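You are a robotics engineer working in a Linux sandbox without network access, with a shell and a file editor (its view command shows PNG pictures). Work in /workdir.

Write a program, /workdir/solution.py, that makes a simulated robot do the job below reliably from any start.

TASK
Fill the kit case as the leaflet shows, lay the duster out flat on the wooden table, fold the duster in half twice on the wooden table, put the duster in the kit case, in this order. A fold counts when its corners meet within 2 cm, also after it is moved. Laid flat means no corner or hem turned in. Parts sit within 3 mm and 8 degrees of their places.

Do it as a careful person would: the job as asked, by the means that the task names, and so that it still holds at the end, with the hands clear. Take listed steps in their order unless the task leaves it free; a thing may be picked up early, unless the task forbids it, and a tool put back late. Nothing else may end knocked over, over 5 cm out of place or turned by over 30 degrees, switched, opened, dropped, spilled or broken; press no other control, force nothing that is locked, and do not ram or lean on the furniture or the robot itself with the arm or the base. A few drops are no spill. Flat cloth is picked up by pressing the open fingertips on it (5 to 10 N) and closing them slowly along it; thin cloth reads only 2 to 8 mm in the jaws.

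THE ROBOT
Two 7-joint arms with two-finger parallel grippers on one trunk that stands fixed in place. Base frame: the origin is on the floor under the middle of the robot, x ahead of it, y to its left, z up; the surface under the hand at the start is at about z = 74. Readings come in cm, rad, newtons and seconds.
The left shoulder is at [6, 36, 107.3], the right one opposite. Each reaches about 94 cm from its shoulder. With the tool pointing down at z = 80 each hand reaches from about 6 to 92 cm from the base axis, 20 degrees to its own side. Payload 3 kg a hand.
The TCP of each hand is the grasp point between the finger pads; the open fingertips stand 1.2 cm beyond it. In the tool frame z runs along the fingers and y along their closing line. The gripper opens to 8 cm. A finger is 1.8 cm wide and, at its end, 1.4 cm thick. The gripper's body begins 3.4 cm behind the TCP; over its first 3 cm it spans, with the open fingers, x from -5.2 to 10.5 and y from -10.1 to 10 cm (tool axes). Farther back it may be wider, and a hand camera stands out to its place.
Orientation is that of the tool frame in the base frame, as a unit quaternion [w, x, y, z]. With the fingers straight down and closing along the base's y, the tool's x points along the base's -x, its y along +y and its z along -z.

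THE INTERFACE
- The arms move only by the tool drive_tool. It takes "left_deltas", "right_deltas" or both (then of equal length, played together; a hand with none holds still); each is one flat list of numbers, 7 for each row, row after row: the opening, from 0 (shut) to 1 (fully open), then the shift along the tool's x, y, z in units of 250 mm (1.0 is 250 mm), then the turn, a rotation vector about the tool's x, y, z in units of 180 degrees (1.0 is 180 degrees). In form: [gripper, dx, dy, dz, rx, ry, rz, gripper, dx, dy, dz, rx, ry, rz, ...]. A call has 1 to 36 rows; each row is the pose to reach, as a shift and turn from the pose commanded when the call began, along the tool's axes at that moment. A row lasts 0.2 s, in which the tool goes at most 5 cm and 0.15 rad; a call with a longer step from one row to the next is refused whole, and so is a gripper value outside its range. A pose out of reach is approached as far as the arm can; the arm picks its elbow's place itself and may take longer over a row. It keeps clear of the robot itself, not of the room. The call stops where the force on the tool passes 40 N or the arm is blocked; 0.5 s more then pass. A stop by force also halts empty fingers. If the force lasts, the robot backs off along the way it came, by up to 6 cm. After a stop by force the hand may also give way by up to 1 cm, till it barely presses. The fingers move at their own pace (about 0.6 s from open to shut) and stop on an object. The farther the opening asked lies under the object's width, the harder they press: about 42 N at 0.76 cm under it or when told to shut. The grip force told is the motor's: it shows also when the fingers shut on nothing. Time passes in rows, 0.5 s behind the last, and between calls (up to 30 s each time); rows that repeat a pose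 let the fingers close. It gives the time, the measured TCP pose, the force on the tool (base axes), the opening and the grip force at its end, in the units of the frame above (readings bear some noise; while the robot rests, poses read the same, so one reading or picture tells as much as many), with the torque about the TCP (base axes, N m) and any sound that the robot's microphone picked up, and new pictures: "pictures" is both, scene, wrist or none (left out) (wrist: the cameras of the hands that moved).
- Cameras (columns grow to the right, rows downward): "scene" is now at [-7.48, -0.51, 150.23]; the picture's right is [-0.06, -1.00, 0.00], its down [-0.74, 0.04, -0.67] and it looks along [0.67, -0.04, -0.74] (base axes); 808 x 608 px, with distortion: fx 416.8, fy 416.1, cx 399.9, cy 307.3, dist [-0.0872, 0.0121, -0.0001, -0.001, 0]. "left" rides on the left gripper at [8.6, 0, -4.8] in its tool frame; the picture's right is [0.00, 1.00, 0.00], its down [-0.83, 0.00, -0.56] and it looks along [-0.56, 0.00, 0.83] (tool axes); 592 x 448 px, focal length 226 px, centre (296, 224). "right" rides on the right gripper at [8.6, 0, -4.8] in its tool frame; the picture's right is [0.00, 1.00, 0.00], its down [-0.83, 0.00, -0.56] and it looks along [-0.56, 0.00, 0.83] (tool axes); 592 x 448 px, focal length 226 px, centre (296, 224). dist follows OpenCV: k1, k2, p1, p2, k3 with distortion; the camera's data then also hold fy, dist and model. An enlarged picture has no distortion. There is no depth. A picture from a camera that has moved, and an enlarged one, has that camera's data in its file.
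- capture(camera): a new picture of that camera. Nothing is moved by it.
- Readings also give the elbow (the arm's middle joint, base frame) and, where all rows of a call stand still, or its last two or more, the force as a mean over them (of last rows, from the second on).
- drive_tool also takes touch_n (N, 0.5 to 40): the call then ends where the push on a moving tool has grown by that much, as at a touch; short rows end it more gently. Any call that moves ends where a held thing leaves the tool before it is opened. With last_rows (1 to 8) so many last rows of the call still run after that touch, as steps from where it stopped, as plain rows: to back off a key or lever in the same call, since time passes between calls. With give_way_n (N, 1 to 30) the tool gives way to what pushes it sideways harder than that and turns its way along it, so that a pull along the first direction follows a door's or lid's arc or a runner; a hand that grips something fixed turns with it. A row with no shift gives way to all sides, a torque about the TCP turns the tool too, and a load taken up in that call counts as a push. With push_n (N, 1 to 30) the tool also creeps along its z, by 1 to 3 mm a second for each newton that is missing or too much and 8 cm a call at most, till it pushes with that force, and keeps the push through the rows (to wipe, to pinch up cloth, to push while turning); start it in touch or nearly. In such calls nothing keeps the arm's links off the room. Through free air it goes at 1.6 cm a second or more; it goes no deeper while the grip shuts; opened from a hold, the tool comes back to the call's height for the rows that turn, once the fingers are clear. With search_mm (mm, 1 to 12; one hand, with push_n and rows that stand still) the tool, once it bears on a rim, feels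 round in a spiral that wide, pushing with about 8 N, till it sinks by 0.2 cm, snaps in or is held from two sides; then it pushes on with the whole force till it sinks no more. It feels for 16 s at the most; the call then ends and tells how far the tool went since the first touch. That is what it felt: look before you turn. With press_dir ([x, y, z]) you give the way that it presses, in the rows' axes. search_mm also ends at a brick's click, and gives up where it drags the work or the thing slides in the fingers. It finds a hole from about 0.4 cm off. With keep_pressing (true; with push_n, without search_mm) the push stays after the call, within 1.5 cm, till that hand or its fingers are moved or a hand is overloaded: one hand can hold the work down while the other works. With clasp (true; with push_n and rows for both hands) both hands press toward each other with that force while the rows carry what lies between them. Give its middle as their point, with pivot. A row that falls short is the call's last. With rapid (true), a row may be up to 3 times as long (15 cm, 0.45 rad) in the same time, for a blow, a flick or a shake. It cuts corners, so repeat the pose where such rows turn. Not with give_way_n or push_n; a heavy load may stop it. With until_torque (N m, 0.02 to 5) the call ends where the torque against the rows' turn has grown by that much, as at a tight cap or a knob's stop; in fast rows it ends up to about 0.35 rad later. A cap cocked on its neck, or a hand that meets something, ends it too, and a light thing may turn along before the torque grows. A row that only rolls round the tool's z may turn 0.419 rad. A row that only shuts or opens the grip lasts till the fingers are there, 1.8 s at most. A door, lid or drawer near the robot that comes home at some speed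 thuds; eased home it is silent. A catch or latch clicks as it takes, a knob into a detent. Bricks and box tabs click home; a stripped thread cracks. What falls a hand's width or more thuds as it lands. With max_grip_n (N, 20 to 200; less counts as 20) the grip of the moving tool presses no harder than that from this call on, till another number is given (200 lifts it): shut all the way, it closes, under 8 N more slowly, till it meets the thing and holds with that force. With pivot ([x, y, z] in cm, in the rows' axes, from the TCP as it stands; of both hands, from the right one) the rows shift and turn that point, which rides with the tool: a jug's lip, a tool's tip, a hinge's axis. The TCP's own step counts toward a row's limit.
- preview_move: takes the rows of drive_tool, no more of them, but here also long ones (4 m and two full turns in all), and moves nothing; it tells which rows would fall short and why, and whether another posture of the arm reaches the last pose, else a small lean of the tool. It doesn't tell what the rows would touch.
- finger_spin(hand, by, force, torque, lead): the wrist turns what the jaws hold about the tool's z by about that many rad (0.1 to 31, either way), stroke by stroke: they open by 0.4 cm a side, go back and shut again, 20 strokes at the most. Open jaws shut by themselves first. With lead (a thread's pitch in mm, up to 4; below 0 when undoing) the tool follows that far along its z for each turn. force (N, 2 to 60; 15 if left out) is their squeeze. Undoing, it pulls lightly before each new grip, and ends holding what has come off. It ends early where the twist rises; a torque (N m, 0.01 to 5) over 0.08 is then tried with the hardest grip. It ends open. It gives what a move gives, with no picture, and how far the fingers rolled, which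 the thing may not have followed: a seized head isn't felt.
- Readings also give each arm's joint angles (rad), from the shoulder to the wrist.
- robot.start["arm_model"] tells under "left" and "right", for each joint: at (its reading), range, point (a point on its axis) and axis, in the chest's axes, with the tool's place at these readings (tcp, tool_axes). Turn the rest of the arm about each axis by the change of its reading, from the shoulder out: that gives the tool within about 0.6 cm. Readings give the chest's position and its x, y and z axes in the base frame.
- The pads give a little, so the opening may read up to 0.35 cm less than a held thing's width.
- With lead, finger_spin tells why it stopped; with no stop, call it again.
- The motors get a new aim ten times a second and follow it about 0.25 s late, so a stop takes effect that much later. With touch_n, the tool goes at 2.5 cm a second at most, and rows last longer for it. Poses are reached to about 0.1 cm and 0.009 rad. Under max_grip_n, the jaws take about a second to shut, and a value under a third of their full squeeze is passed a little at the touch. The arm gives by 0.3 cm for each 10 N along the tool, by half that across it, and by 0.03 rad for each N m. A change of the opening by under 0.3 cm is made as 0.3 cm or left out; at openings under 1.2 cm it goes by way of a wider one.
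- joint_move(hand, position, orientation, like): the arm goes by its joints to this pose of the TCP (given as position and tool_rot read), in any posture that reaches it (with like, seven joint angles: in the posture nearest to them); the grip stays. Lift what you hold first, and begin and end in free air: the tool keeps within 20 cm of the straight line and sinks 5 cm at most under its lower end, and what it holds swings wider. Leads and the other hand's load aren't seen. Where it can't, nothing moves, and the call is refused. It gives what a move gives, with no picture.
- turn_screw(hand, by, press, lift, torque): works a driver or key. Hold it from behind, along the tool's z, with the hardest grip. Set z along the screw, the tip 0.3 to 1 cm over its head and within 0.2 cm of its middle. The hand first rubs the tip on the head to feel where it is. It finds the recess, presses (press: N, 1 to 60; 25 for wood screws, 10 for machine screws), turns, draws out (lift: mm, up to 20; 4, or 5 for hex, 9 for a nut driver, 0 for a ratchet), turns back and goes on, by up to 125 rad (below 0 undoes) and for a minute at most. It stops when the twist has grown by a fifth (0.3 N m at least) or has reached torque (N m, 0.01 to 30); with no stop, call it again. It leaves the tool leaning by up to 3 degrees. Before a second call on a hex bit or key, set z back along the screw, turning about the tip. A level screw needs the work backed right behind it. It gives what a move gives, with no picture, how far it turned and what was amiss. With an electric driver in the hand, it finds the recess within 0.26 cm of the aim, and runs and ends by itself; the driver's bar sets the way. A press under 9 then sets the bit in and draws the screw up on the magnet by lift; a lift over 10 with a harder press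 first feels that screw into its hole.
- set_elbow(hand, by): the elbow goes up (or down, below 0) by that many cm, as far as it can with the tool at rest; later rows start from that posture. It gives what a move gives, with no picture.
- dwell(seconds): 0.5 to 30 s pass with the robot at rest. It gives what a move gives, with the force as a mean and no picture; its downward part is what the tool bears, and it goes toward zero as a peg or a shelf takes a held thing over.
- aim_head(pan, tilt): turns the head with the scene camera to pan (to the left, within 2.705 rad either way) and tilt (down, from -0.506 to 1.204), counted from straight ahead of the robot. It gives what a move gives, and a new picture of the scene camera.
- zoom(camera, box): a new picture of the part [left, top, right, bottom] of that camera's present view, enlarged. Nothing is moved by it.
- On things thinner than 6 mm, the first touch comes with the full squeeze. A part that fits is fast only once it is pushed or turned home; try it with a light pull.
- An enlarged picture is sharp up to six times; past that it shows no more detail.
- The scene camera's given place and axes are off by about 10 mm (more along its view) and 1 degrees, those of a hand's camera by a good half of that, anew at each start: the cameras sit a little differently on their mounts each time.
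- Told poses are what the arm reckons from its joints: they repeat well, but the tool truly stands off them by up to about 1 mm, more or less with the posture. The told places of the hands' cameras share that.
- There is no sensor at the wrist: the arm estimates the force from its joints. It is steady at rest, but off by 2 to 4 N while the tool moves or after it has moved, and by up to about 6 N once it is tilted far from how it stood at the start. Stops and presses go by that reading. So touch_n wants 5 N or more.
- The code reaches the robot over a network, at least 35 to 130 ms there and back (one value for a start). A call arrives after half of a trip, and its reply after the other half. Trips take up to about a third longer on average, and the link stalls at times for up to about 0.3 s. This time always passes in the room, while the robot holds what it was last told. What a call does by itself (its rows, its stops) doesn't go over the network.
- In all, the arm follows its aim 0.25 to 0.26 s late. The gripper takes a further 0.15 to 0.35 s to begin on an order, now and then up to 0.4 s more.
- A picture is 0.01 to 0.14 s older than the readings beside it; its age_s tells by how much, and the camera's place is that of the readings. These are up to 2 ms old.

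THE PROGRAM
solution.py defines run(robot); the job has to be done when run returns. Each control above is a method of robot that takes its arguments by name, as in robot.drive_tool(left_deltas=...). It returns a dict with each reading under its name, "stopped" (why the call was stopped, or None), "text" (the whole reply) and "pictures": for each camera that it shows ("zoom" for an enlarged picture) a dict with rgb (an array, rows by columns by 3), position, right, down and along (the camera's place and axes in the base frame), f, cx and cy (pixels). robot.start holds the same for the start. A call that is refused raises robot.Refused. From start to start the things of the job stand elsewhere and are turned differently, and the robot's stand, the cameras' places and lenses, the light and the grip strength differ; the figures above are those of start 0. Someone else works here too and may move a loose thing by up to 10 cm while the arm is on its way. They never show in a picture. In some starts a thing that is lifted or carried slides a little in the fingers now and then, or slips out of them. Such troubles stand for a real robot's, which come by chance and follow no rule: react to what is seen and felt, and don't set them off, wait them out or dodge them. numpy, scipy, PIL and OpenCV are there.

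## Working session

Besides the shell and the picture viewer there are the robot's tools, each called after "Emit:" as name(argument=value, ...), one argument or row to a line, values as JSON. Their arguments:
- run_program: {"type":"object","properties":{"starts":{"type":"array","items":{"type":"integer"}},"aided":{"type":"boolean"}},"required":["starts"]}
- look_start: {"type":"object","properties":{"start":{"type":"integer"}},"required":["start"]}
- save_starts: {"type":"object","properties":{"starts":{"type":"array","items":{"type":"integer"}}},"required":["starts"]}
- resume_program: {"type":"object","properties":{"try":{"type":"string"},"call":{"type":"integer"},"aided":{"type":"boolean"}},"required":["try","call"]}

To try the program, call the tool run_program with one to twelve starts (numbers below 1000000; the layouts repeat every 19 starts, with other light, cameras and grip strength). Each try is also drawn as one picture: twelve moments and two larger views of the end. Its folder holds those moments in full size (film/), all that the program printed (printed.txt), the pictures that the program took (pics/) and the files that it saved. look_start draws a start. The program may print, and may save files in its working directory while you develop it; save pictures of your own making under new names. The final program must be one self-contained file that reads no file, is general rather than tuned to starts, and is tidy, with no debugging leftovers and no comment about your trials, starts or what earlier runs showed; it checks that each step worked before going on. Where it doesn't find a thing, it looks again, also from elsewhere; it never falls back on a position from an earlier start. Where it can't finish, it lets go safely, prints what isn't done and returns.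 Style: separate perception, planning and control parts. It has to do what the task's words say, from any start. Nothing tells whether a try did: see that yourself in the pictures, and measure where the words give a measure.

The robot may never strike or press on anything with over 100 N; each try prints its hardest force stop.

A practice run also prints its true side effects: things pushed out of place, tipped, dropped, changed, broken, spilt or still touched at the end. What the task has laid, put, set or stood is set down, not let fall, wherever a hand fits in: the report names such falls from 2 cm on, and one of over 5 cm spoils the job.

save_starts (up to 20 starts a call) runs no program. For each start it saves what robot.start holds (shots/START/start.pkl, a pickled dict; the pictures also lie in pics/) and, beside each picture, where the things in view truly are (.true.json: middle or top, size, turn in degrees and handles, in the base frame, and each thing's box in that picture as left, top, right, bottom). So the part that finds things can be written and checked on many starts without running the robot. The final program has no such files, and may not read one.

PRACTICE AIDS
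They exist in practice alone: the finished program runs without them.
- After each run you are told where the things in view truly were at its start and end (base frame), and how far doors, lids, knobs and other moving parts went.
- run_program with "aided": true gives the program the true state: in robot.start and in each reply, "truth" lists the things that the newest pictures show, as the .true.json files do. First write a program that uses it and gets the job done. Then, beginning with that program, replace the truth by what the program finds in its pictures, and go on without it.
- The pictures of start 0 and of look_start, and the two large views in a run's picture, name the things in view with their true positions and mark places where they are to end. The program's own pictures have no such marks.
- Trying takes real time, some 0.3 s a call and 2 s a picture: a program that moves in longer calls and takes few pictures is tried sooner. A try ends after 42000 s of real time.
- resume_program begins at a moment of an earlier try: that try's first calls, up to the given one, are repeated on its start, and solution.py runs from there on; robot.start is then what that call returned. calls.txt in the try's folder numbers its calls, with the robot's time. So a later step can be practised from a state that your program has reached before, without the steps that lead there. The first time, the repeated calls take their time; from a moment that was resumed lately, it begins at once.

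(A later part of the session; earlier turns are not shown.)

```bash
cd /workdir && sed -n 1,93p src/g_room.py; sed -n 95,213p src/f_parts.py
```

```text
# =====================================================================================
# Planning
# =====================================================================================
# A step is a dict that gives a pose for one hand or for both.

SHOULDER = {hand: np.array([6.0, 36.0 * SIDE[hand], 107.3]) for hand in HANDS}
WRIST_MIDDLE = {"left": -50.0, "right": 45.0}    # the middle of each wrist's range of yaw
FULL_OPENING = 8.0
CAMERA = np.array([8.6, 0.0, -4.8])              # in the tool's frame
WALL_GAP, SILL_DEPTH, SILL_HEIGHTS = 0.8, 2.8, (99.4, 103.6)


def cheapest(choices):
    """The things of (cost, thing) pairs, the cheapest first."""
    return [thing for _, thing in sorted(choices, key=lambda choice: choice[0])]


def box_points(low, high, spacing=1.2):
    """Points all over the faces of a box."""
    ticks = [np.linspace(a, b, int(np.ceil((b - a) / spacing)) + 1) for a, b in zip(low, high)]
    points = np.stack(np.meshgrid(*ticks), -1).reshape(-1, 3)
    return points[np.any((points == low) | (points == high), axis=1)]


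HAND_BODY = np.vstack([
    box_points((-2.3, -10.2, -5.0), (2.3, 10.2, -3.4)),
    box_points((-3.2, -10.2, -10.2), (3.2, 10.2, -5.0)),
    box_points((-2.6, -10.2, -15.0), (2.6, 10.2, -10.2), 2.4),
    box_points((-5.2, -2.0, -8.6), (-2.0, 2.0, -4.4)),
    box_points((3.0, -1.7, -7.6), (11.0, 1.7, -3.4)),
    [[5 * np.cos(a), 5 * np.sin(a), z] for a in np.arange(0, 6.2, 0.4) for z in range(-26, -10, 3)]])
FINGER = np.vstack([box_points((-0.9, 0.0, -1.0), (0.9, 1.4, FINGERTIP), 0.5),
                    box_points((-1.05, 0.6, -3.4), (1.05, 2.5, -1.0), 0.6)])


def finger_points(opening):
    finger = FINGER + [0, opening / 2, 0]
    return np.vstack([finger, finger * [1, -1, 1]])


def resting(pose, opening, z):
    """The pose, raised or lowered so that the fingers reach down to z."""
    return pose.shifted(UP * (z - pose.place(finger_points(opening))[:, 2].min()))


def wrist_turn(hand, pose):
    """The pose's yaw, counted from the middle of the wrist's range."""
    return wrap(pose.yaw - bearing(pose.position - SHOULDER[hand]) - WRIST_MIDDLE[hand])


def unwound(hand, pose):
    """The same pose, its yaw told as the wrist reaches it."""
    middle = bearing(pose.position - SHOULDER[hand]) + WRIST_MIDDLE[hand]
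    return Pose(pose.position, middle + wrist_turn(hand, pose), *pose.angles[1:])


def arm_stretch(hand, pose):
    """The distance from the shoulder to the wrist: 20 with the arm folded, 72 with it straight."""
    x, y, z = (pose.place([0, 0, -20.7]) - SHOULDER[hand]) @ pose.axes
    return float(np.hypot(np.hypot(x, y) - 8.8, z))


def arm_joints(hand, pose):
    """The places of the elbow when it is up, of the wrist, and of the top of the hand."""
    shoulder, top = SHOULDER[hand], pose.place([0, 0, -20.7])
    inward = (shoulder - top) @ pose.axes
    wrist = top + pose.axes[:, :2] @ unit(inward[:2]) * 8.8
    way, length = unit(wrist - shoulder), min(dist(wrist, shoulder), 71.9)
    along = (32.7 ** 2 - 39.3 ** 2 + length ** 2) / (2 * length)
    elbow = shoulder + way * along + unit(UP - way * way[2]) * np.sqrt(max(32.7 ** 2 - along ** 2, 0))
    return elbow, wrist, top


def wrist_bend(hand, pose):
    """The angle between the forearm and the fingers. Under 14 the wrist locks, and the arm moves roughly."""
    elbow, wrist, top = arm_joints(hand, pose)
    outward, fingers = at(unit((top - SHOULDER[hand])[:2]), 0), pose.axes[:, 2]
    steeper = np.subtract(*(bearing([-way[2], way @ outward]) for way in (wrist - elbow, fingers))) - 12.1
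    return float(np.hypot(max(steeper, 0), np.degrees(np.arcsin(fingers @ np.cross(UP, outward)))))


def strain(hand, pose):
    """How awkward a pose is for the arm: 0 when it is easy, a few when it is barely possible."""
    return ((wrist_turn(hand, pose) / 140) ** 4 + max(arm_stretch(hand, pose) - 66, 0) / 3
            + max(19 - wrist_bend(hand, pose), 0) / 6)


def reaches(hand, pose):
    return 23 < arm_stretch(hand, pose) < 70.5 and abs(wrist_turn(hand, pose)) < 152


            heights = np.outer(np.arange(low + 0.35, high - 0.2, 0.45), UP)
            aside = unit(np.cross(UP, eye))
            if self.kind.round:
                toward = min(half_width / np.linalg.norm(eye[:2]), 0.9)
                ring = half_width * (np.outer([-1, 1], aside) * np.sqrt(1 - toward ** 2) + at(unit(eye[:2]), 0) * toward)
            angles = ring @ aside / ((eye - ring)[:, :2] @ unit(eye[:2]))
            pieces += [(ring[angles.argmin()] + heights, UP, -aside), (ring[angles.argmax()] + heights, UP, aside)]
            points, tangents, outward = (np.vstack([np.broadcast_to(piece[k], piece[0].shape) for piece in pieces])
                                         for k in range(3))
            normals = np.cross(tangents, points - eye)
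            normals *= (np.sign((normals * outward).sum(1)) / np.linalg.norm(normals, axis=1))[:, None]
            outlines.append((self.place(points), normals @ self.axes.T))
        return outlines


# For each colour: its hues in glare and in shade, and how far off a hue no longer counts.
COLOURS = {"red": ((0.8, -0.14), (1.4, -0.1), 0.35), "green": ((-0.3, -0.33), (-0.8, -0.7), 0.4),
           "yellow": ((0.23, -0.8), (0.27, -2.5), 0.38), "orange": ((0.54, -0.42), (0.78, -1.1), 0.28),
           "white": ((0.04, -0.1), (0.11, -0.17), 0.22), "brown": ((0.22, -0.33), (0.4, -0.55), 0.22)}
GLARE = 105                          # surroundings brighter than this make black look grey


def likeness(rgb, colour):
    """How like a colour the pixels are, from 0 to 1."""
    if colour == "black":
        return np.clip(np.log(70 / (brightness(rgb) + 1)) / 0.8, 0, 1)
    pale, deep, reach = (np.float32(value) for value in COLOURS[colour])
    off, way = hues(rgb) - pale, deep - pale
    off -= np.clip(off @ way / (way @ way), 0, 1)[..., None] * way
    return np.clip(1.2 * (1 - np.linalg.norm(off, axis=-1) / reach), 0, 1)


def colour_match(picture, part, shifts):
    """For each shift of the part, how well the edges of its bands part their colours from others."""
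    steps = []
    for (colour, low, high, _), (points, normals) in zip(part.kind.bands, part.edges(picture.position)):
        if colour and high - low > 1:
            inside, outside = (picture.project(points + normals * out + shifts[:, None]) for out in (-0.28, 0.3))
            own, around = picture.sample(inside), picture.sample(outside)
            glare = np.maximum(np.median(brightness(around), axis=1) / GLARE, 1)[:, None, None]
            steps.append((likeness(own / glare, colour) - likeness(around / glare, colour)) * picture.shows(outside))
    marks = [likeness(picture.sample(picture.project(points + shifts[:, None])), colour)
             for colour, points in part.marks(picture.position)]
    return np.hstack(steps).mean(1) * (0.6 + 0.4 * np.hstack(marks).mean(1) if marks else 1)


def best_match(picture, parts, shifts):
    """The part that matches the picture best after one of the shifts, and its match."""
    matches = np.array([colour_match(picture, part, shifts) for part in parts])
    which, shift = np.unravel_index(matches.argmax(), matches.shape)
    return parts[which].shifted(shifts[shift]), float(matches.max())


def grid(step, *spans):
    """All sums of multiples of `step` along the spans, which reach both ways."""
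    lines = [np.outer(np.arange(-int(length / step), int(length / step) + 1) * step, unit(span))
             for span in spans for length in [np.linalg.norm(span)]]
    return np.array([sum(shifts) for shifts in itertools.product(*lines)])


def fit_part(picture, part, turn):
    """The part, slid on its floor and turned by about `turn` degrees at most, so that its edges fit the picture."""
    for reach in (0.4, 0.25, 0.15):
        points, normals = (np.vstack(arrays) for arrays in zip(*part.edges(picture.position)))
        pixels, across, scale, strength = trace_edges(picture, picture.rgb, points, normals, reach, signed=False)
        local = (points - part.foot) @ part.axes

        def moved(q):
            return part.turned(about(UP, q[2] * turn), part.middle).shifted(at(q / 2, 0))

        def misfit(q):
            off = ((picture.project(moved(q).place(local)) - pixels) * across).sum(1) / scale
            return np.r_[off * np.clip(strength / 8, 0, 1) / (reach / 4), q]

        part = moved(optimize.least_squares(misfit, np.zeros(3), loss="cauchy").x)
    return part


def attitudes(kind, lying):
    """The part at the origin, in the attitudes in which it may rest there."""
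    if not lying:
        return [Part(kind, np.zeros(3), about(UP, yaw)) for yaw in range(0, 1 if kind.round else 180, 10)]
    parts = [Part(kind, np.zeros(3), about(UP, yaw) @ about([1, 0, 0], 90) @ about(UP, spin))
             for yaw in range(0, 360, 12) for spin in ((0,) if kind.round else (0, 90))]
    return [part.shifted(UP * part.width(UP) / 2 - part.place([0, 0, np.mean(kind.bands[0][1:3])])) for part in parts]


def find_near(picture, expected, reach=1.5):
    """The part on its floor within `reach` cm of where it is expected, and how well it matches."""
    turn = 0 if expected.kind.round and expected.tilt < 45 else 15
    parts = [expected.turned(about(UP, angle), expected.middle) for angle in range(-turn, turn + 1, 5)]
    part, match = best_match(picture, parts, grid(0.2, (reach, 0, 0), (0, reach, 0)))
    return fit_part(picture, part, turn / 2), match


def find_part(picture, kind, table, case, lying=False):
    """The best match for a part that stands or lies on the table or in the tray, and how good it is."""
    colour, low, high, half_width = kind.bands[0]
    if colour == "black":
        picture = picture.painted(case.dark_things(), WOOD / 2)
    z = TABLE_Z + (kind.half[1] if lying else (low + high) / 2)
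    plan = Plan(picture, (table.front, table.right), (table.back, table.left), z, 0.3)
    like = np.float32(likeness(plan.rgb, colour) * (plan.seen & ~table.hidden(picture.position, plan.places, z)))
    blobs = cv2.GaussianBlur(like, (0, 0), max(2.2, 1.2 * half_width)) - cv2.GaussianBlur(like, (0, 0), 12)
    peaks = (blobs == ndimage.maximum_filter(blobs, 13)) & (blobs > 0.025)
    found = [(None, 0.0)]
    for place in plan.places[peaks][np.argsort(-blobs[peaks])[:6]]:
        on_rack = picture.on_level(picture.project(at(place, z)), z + RACK_Z - TABLE_Z)
        place = on_rack if case.floor(on_rack) == RACK_Z else place
        parts = [part.shifted(at(place, case.floor(place))) for part in attitudes(kind, lying)]
        found.append(best_match(picture, parts, grid(0.3, (2.7, 0, 0), (0, 2.7, 0))))
    part, match = max(found, key=lambda pair: pair[1])
    return find_near(picture, part, 0.3) if part else (None, 0.0)


def likeliest(pictures, parts):
    """The one of several guesses at a part on which the pictures agree most."""
    shifts = grid(0.25, (0.5, 0, 0), (0, 0.5, 0))
    return max(parts, key=lambda part: sum(colour_match(picture, part, shifts).max() for picture in pictures))
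```

```bash
cd /workdir && cp solution.py /tmp/solution_082.py && cat > solution.py <<'EOF'
def run(robot):
    s = robot.start
    print(s['right_joint angles'], s['right_position'], s['right_elbow'])
    print([j['range'] for j in s['arm_model']['right']['joints']] if 'arm_model' in s else '')
EOF
grep -E "#(2[6-9]|3[0-9]|40) " runs/082_start233/log.txt | cut -c1-170
```

```text
   #27 t=33.2 r9  l [ 51.18 -21.95 107.97] a=[-90   0   0] F=[ 0 -1 -1] w=8.0 e=5 
   #30 t=35.3 r7  l [ 53.14 -22.06 104.07] a=[-140    0    0] F=[0 0 0] w=8.0 e=6 
   #34 t=41.8 r20  l [ 33.95  41.96 112.01] a=[0 0 0] F=[-2  0 -1] w=8.0 e=-5 
   #36 t=43.1 set_elbow right -4 
   #37 t=46.4 r13  r [ 55.97 -54.95 109.01] a=[-90   5   0] F=[ 0  0 -1] w=8.0 e=0 
```

Emit:
resume_program(
  try="082_start233",
  call=57,
  aided=true,
)

```text
start 233: the program crashed; ended at 70 s after 0 calls; force stops 0; side effects: none; picture: runs/083_start233/film.png
truly, at the start (base frame, cm): contact fluid bottle middle [42.9, -75.0, 78.3], turned 29.0 degrees; swab tube middle [37.5, -67.2, 78.3], turned -101.0 degrees; polish tin middle [79.7, -67.6, 76.8], turned -94.0 degrees; dust brush middle [48.9, -69.4, 77.8], turned -101.0 degrees; cleaning cartridge middle [69.4, -71.5, 77.3], turned -70.0 degrees; duster middle [59.5, 15.6, 76.4], its own corners [[56.2, 10.4, 74.1], [48.2, 18.0, 74.1], [62.5, 12.9, 80.1], [63.0, 8.5, 74.1]], 20% lying open; wooden table top [65.0, -21.5, 74.0], turned 90.0 degrees; kit case top [45.7, -49.0, 74.4], turned 90.0 degrees
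truly, at the end (base frame, cm): contact fluid bottle middle [61.2, -40.7, 79.7], turned 149.0 degrees; swab tube middle [37.5, -67.2, 78.3], turned -101.0 degrees; polish tin middle [79.7, -67.6, 76.8], turned -94.0 degrees; dust brush middle [48.9, -69.4, 77.8], turned -101.0 degrees; cleaning cartridge middle [69.4, -71.5, 77.3], turned -70.0 degrees; duster middle [59.5, 15.6, 76.4], its own corners [[56.2, 10.4, 74.1], [48.2, 18.0, 74.1], [62.5, 12.9, 80.1], [63.0, 8.5, 74.1]], 20% lying open; wooden table top [65.0, -21.5, 74.0], turned 90.0 degrees; kit case top [45.7, -49.0, 74.4], turned 90.0 degrees; kit case middle [50.0, -49.0, 76.0], turned -90.0 degrees; leaflet middle [82.2, -36.5, 87.3], turned -73.0 degrees; grey supply plug middle [51.0, 45.9, 74.6], turned -180.0 degrees; red phono plug middle [46.0, 59.0, 74.6], turned -180.0 degrees
[-0.312, 0.468, -0.021, 1.934, -2.288, -0.539, 1.588] [61.22, -40.64, 91.04] [26.49, -42.81, 131.8]
Traceback (most recent call last):
  File "solution.py", line 4, in run
    print([j['range'] for j in s['arm_model']['right']['joints']] if 'arm_model' in s else '')
                               ~~~~~~~~~~~~~~~~~~~~~~~^^^^^^^^^^
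KeyError: 'joints'
```

```bash
cd /workdir && cat > solution.py <<'EOF'
def run(robot):
    s = robot.start
    print(s['right_joint angles'], s['right_position'], s['right_elbow'])
EOF
grep -E "#[0-9]+ " runs/082_start233/log.txt | head -24 | cut -c1-150
```

```text
   #2 t=3.6 r11  l [ 34.06  41.88 112.05] a=[0 0 0] F=[-1  0 -2] w=8.0 e=10 | r [ 40.1  -34.13 113.92] a=[0 0 0] F=[-1  0  0] w=8.0 e=14 
   #5 t=4.8 set_elbow left 7 
   #6 t=6.3 set_elbow right 3 
   #7 t=9.8 r11  l [ 46.76  -3.13 116.  ] a=[0 5 0] F=[ 1 -1 -3] w=8.0 e=1 | r [ 49.68 -45.17 112.08] a=[ 0 10  0] F=[ 1 -1 -2] w=8.0 e=0 
   #12 t=13.0 r11  l [ 34.    42.02 111.86] a=[0 0 0] F=[ 1 -2  1] w=8.0 e=7 
   #13 t=14.5 r5  r [ 56.98 -46.43  94.  ] a=[ 0 10  0] F=[ 1  0 -1] w=8.0 e=0 
   #16 t=17.2 r10  r [ 55.06 -50.33  99.96] a=[70 10  0] F=[ 0  0 -2] w=8.0 e=0 
   #19 t=23.0 r21  r [ 55.02 -45.43 100.06] a=[-80  10   0] F=[ 0  0 -2] w=8.0 e=0 
   #23 t=26.1 r12  r [ 27.92 -61.34 113.96] a=[0 0 0] F=[ 2  1 -1] w=8.0 e=-12 
   #24 t=30.6 r16  l [ 47.72 -26.77 103.77] a=[-30   0   0] F=[-1 -1 -1] w=8.0 e=3 
   #27 t=33.2 r9  l [ 51.18 -21.95 107.97] a=[-90   0   0] F=[ 0 -1 -1] w=8.0 e=5 
   #30 t=35.3 r7  l [ 53.14 -22.06 104.07] a=[-140    0    0] F=[0 0 0] w=8.0 e=6 
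   #34 t=41.8 r20  l [ 33.95  41.96 112.01] a=[0 0 0] F=[-2  0 -1] w=8.0 e=-5 
   #36 t=43.1 set_elbow right -4 
   #37 t=46.4 r13  r [ 55.97 -54.95 109.01] a=[-90   5   0] F=[ 0  0 -1] w=8.0 e=0 
   #41 t=50.2 r8  r [ 42.58 -73.74  89.75] a=[-90 -30   0] F=[1 0 0] w=4.89 e=-3 
   #44 t=51.9 r5  r [ 42.85 -75.06  83.44] a=[-90 -30   0] F=[ 0 -1  0] w=4.89 e=-4 
   #45 t=53.9 r7 {'touch_n': 8} r [ 42.81 -75.11  80.13] a=[-90 -30   0] F=[ 1 -1 -1] w=4.89 e=4 
   #46 t=55.4 r1 {'max_grip_n': 25} r [ 42.85 -75.07  80.11] a=[-90 -30   0] F=[ 0  0 -2] w=3.02 e=4 
   #47 t=56.4 r2  r [ 42.79 -75.14  83.2 ] a=[-90 -30   0] F=[ 0  0 -2] w=3.02 e=3 
   #50 t=61.3 r21  r [ 61.02 -40.64  88.71] a=[ 30 -30   0] F=[ 0  0 -2] w=3.02 e=-4 
   #54 t=62.5 r2  r [ 61.17 -40.72  86.34] a=[ 30 -30   0] F=[0 1 0] w=3.02 e=-5 
   #55 t=67.4 r22 {'touch_n': 6} r [ 61.26 -40.62  81.55] a=[ 30 -30   0] F=[0 0 0] w=3.02 e=-7 STOP in row 22 (right hand): the force on the tool cha
   #56 t=68.6 r1  r [ 61.27 -40.62  81.55] a=[ 30 -30   0] F=[0 0 0] w=3.93 e=-7 
```

Emit:
resume_program(
  try="082_start233",
  call=37,
  aided=true,
)

```text
start 233: the program ran to its end; ended at 46 s after 0 calls; force stops 0; side effects: none; picture: runs/084_start233/film.png
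truly, at the start (base frame, cm): contact fluid bottle middle [42.9, -75.0, 78.3], turned 29.0 degrees; swab tube middle [37.5, -67.2, 78.3], turned -101.0 degrees; polish tin middle [79.7, -67.6, 76.8], turned -94.0 degrees; dust brush middle [48.9, -69.4, 77.8], turned -101.0 degrees; cleaning cartridge middle [69.4, -71.5, 77.3], turned -70.0 degrees; duster middle [59.5, 15.6, 76.4], its own corners [[56.2, 10.4, 74.1], [48.2, 18.0, 74.1], [62.5, 12.9, 80.1], [63.0, 8.5, 74.1]], 20% lying open; wooden table top [65.0, -21.5, 74.0], turned 90.0 degrees; kit case top [45.7, -49.0, 74.4], turned 90.0 degrees
truly, at the end (base frame, cm): contact fluid bottle middle [42.9, -75.0, 78.3], turned 29.0 degrees; swab tube middle [37.5, -67.2, 78.3], turned -101.0 degrees; polish tin middle [79.7, -67.6, 76.8], turned -94.0 degrees; dust brush middle [48.9, -69.4, 77.8], turned -101.0 degrees; cleaning cartridge middle [69.4, -71.5, 77.3], turned -70.0 degrees; duster middle [59.5, 15.6, 76.4], its own corners [[56.2, 10.4, 74.1], [48.2, 18.0, 74.1], [62.5, 12.9, 80.1], [63.0, 8.5, 74.1]], 20% lying open; wooden table top [65.0, -21.5, 74.0], turned 90.0 degrees; kit case top [45.7, -49.0, 74.4], turned 90.0 degrees; kit case middle [50.0, -49.0, 76.0], turned -90.0 degrees; leaflet middle [82.2, -36.5, 87.3], turned -73.0 degrees; grey supply plug middle [51.0, 45.9, 74.6], turned -180.0 degrees; red phono plug middle [46.0, 59.0, 74.6], turned -180.0 degrees
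[-0.696, -0.037, 0.304, 2.053, 0.101, 1.159, 1.136] [55.99, -54.94, 109.01] [12.79, -38.41, 139.2]
```

```bash
cd /workdir && for s in 243 238 244 240 231 246; do echo $s $(grep -E "^LOOK" runs/082_start$s/log.txt | awk '$9>1040 && $11>0.55 {printf "%s:%s/%s/%s ", $2,$3,$9,$11}'); done
```

```text
243 11:smooth/1095/1.2 12:smooth/1097/1.2 13:fetch/1074/1.3 14:fetch/1074/1.3 15:smooth/1093/1.3 16:smooth/1093/1.3 19:smooth/1085/1.1 20:smooth/1095/1.1 21:fetch/1063/1.1 30:smooth/1068/1.2 31:smooth/1073/1.2 32:away/1064/1.3 33:smooth/1100/1.2 34:smooth/1105/1.1
238 18:smooth/1076/2.3 20:away/1050/2.2 21:smooth/1078/1.3 22:smooth/1080/1.3 31:smooth/1048/1.6
244 29:smooth/1059/1.4 30:smooth/1065/1.3 33:smooth/1074/0.9 34:smooth/1085/0.9 35:fetch/1046/1.9 37:smooth/1079/0.8 38:smooth/1086/0.8
240 7:smooth/1085/0.6 31:smooth/1082/1.3 32:smooth/1100/1.3 33:fetch/1097/1.4
231 35:smooth/1096/1.0 36:smooth/1095/1.4
246 6:smooth/1073/0.9 31:smooth/1067/1.0 32:smooth/1075/1.0
```

```bash
cd /workdir && python3 dev/t_defect.py 082_start243:12,20,34 082_start238:22 082_start244:30,38 082_start240:32 082_start231:36
```

```text
(no output)
```

View /workdir/v/a.png

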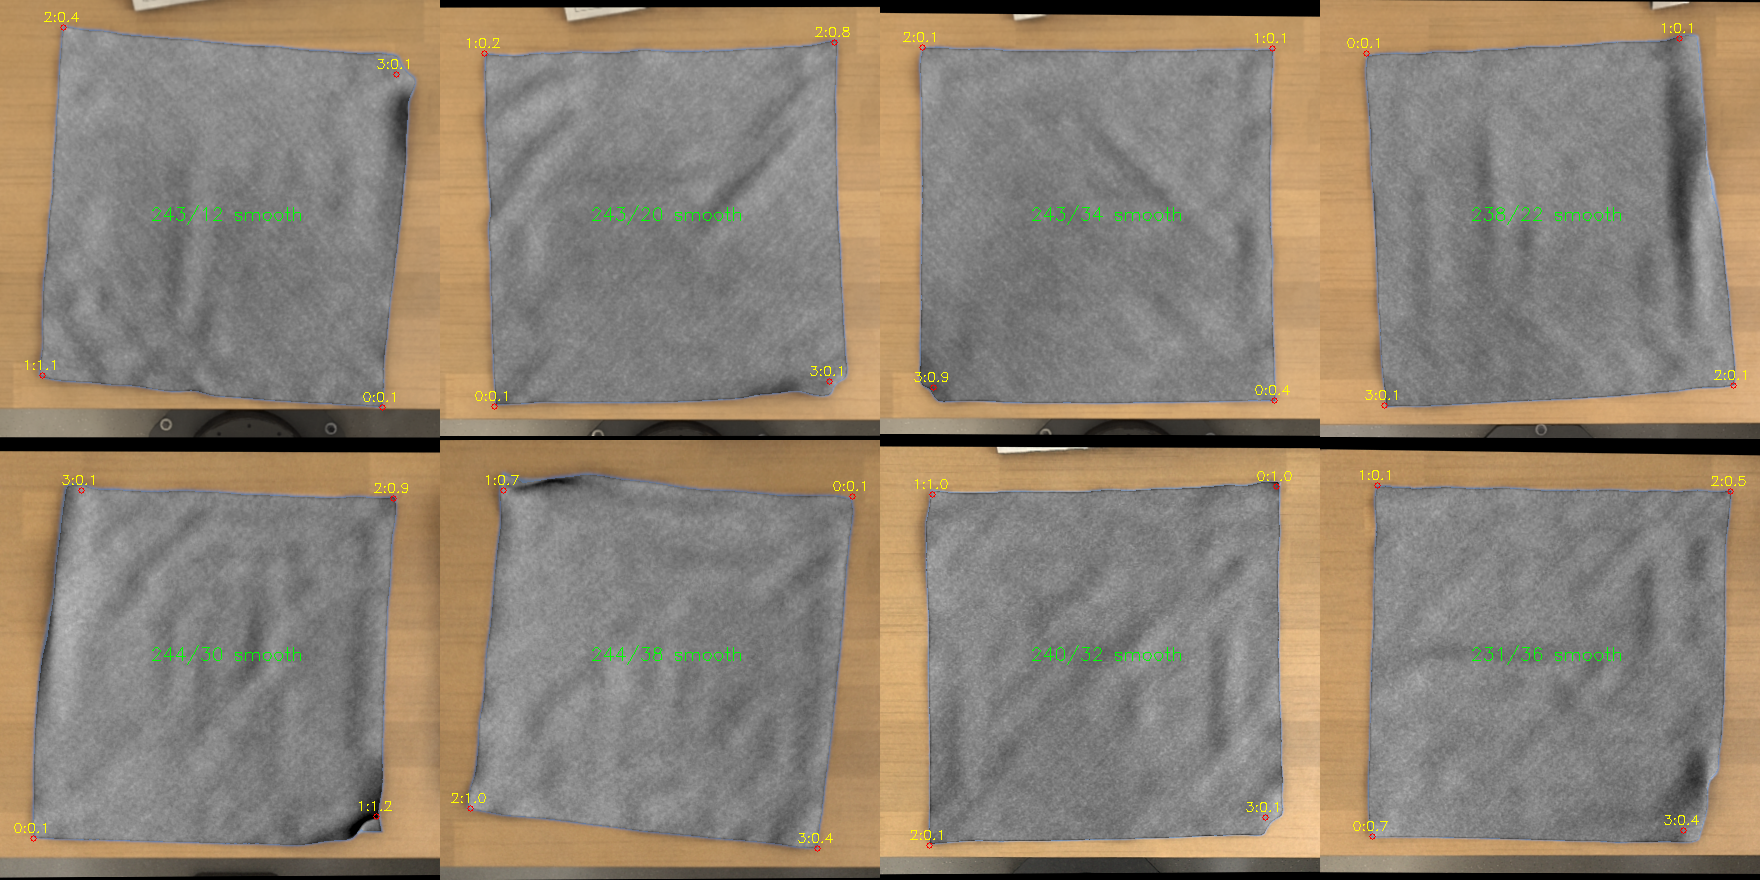

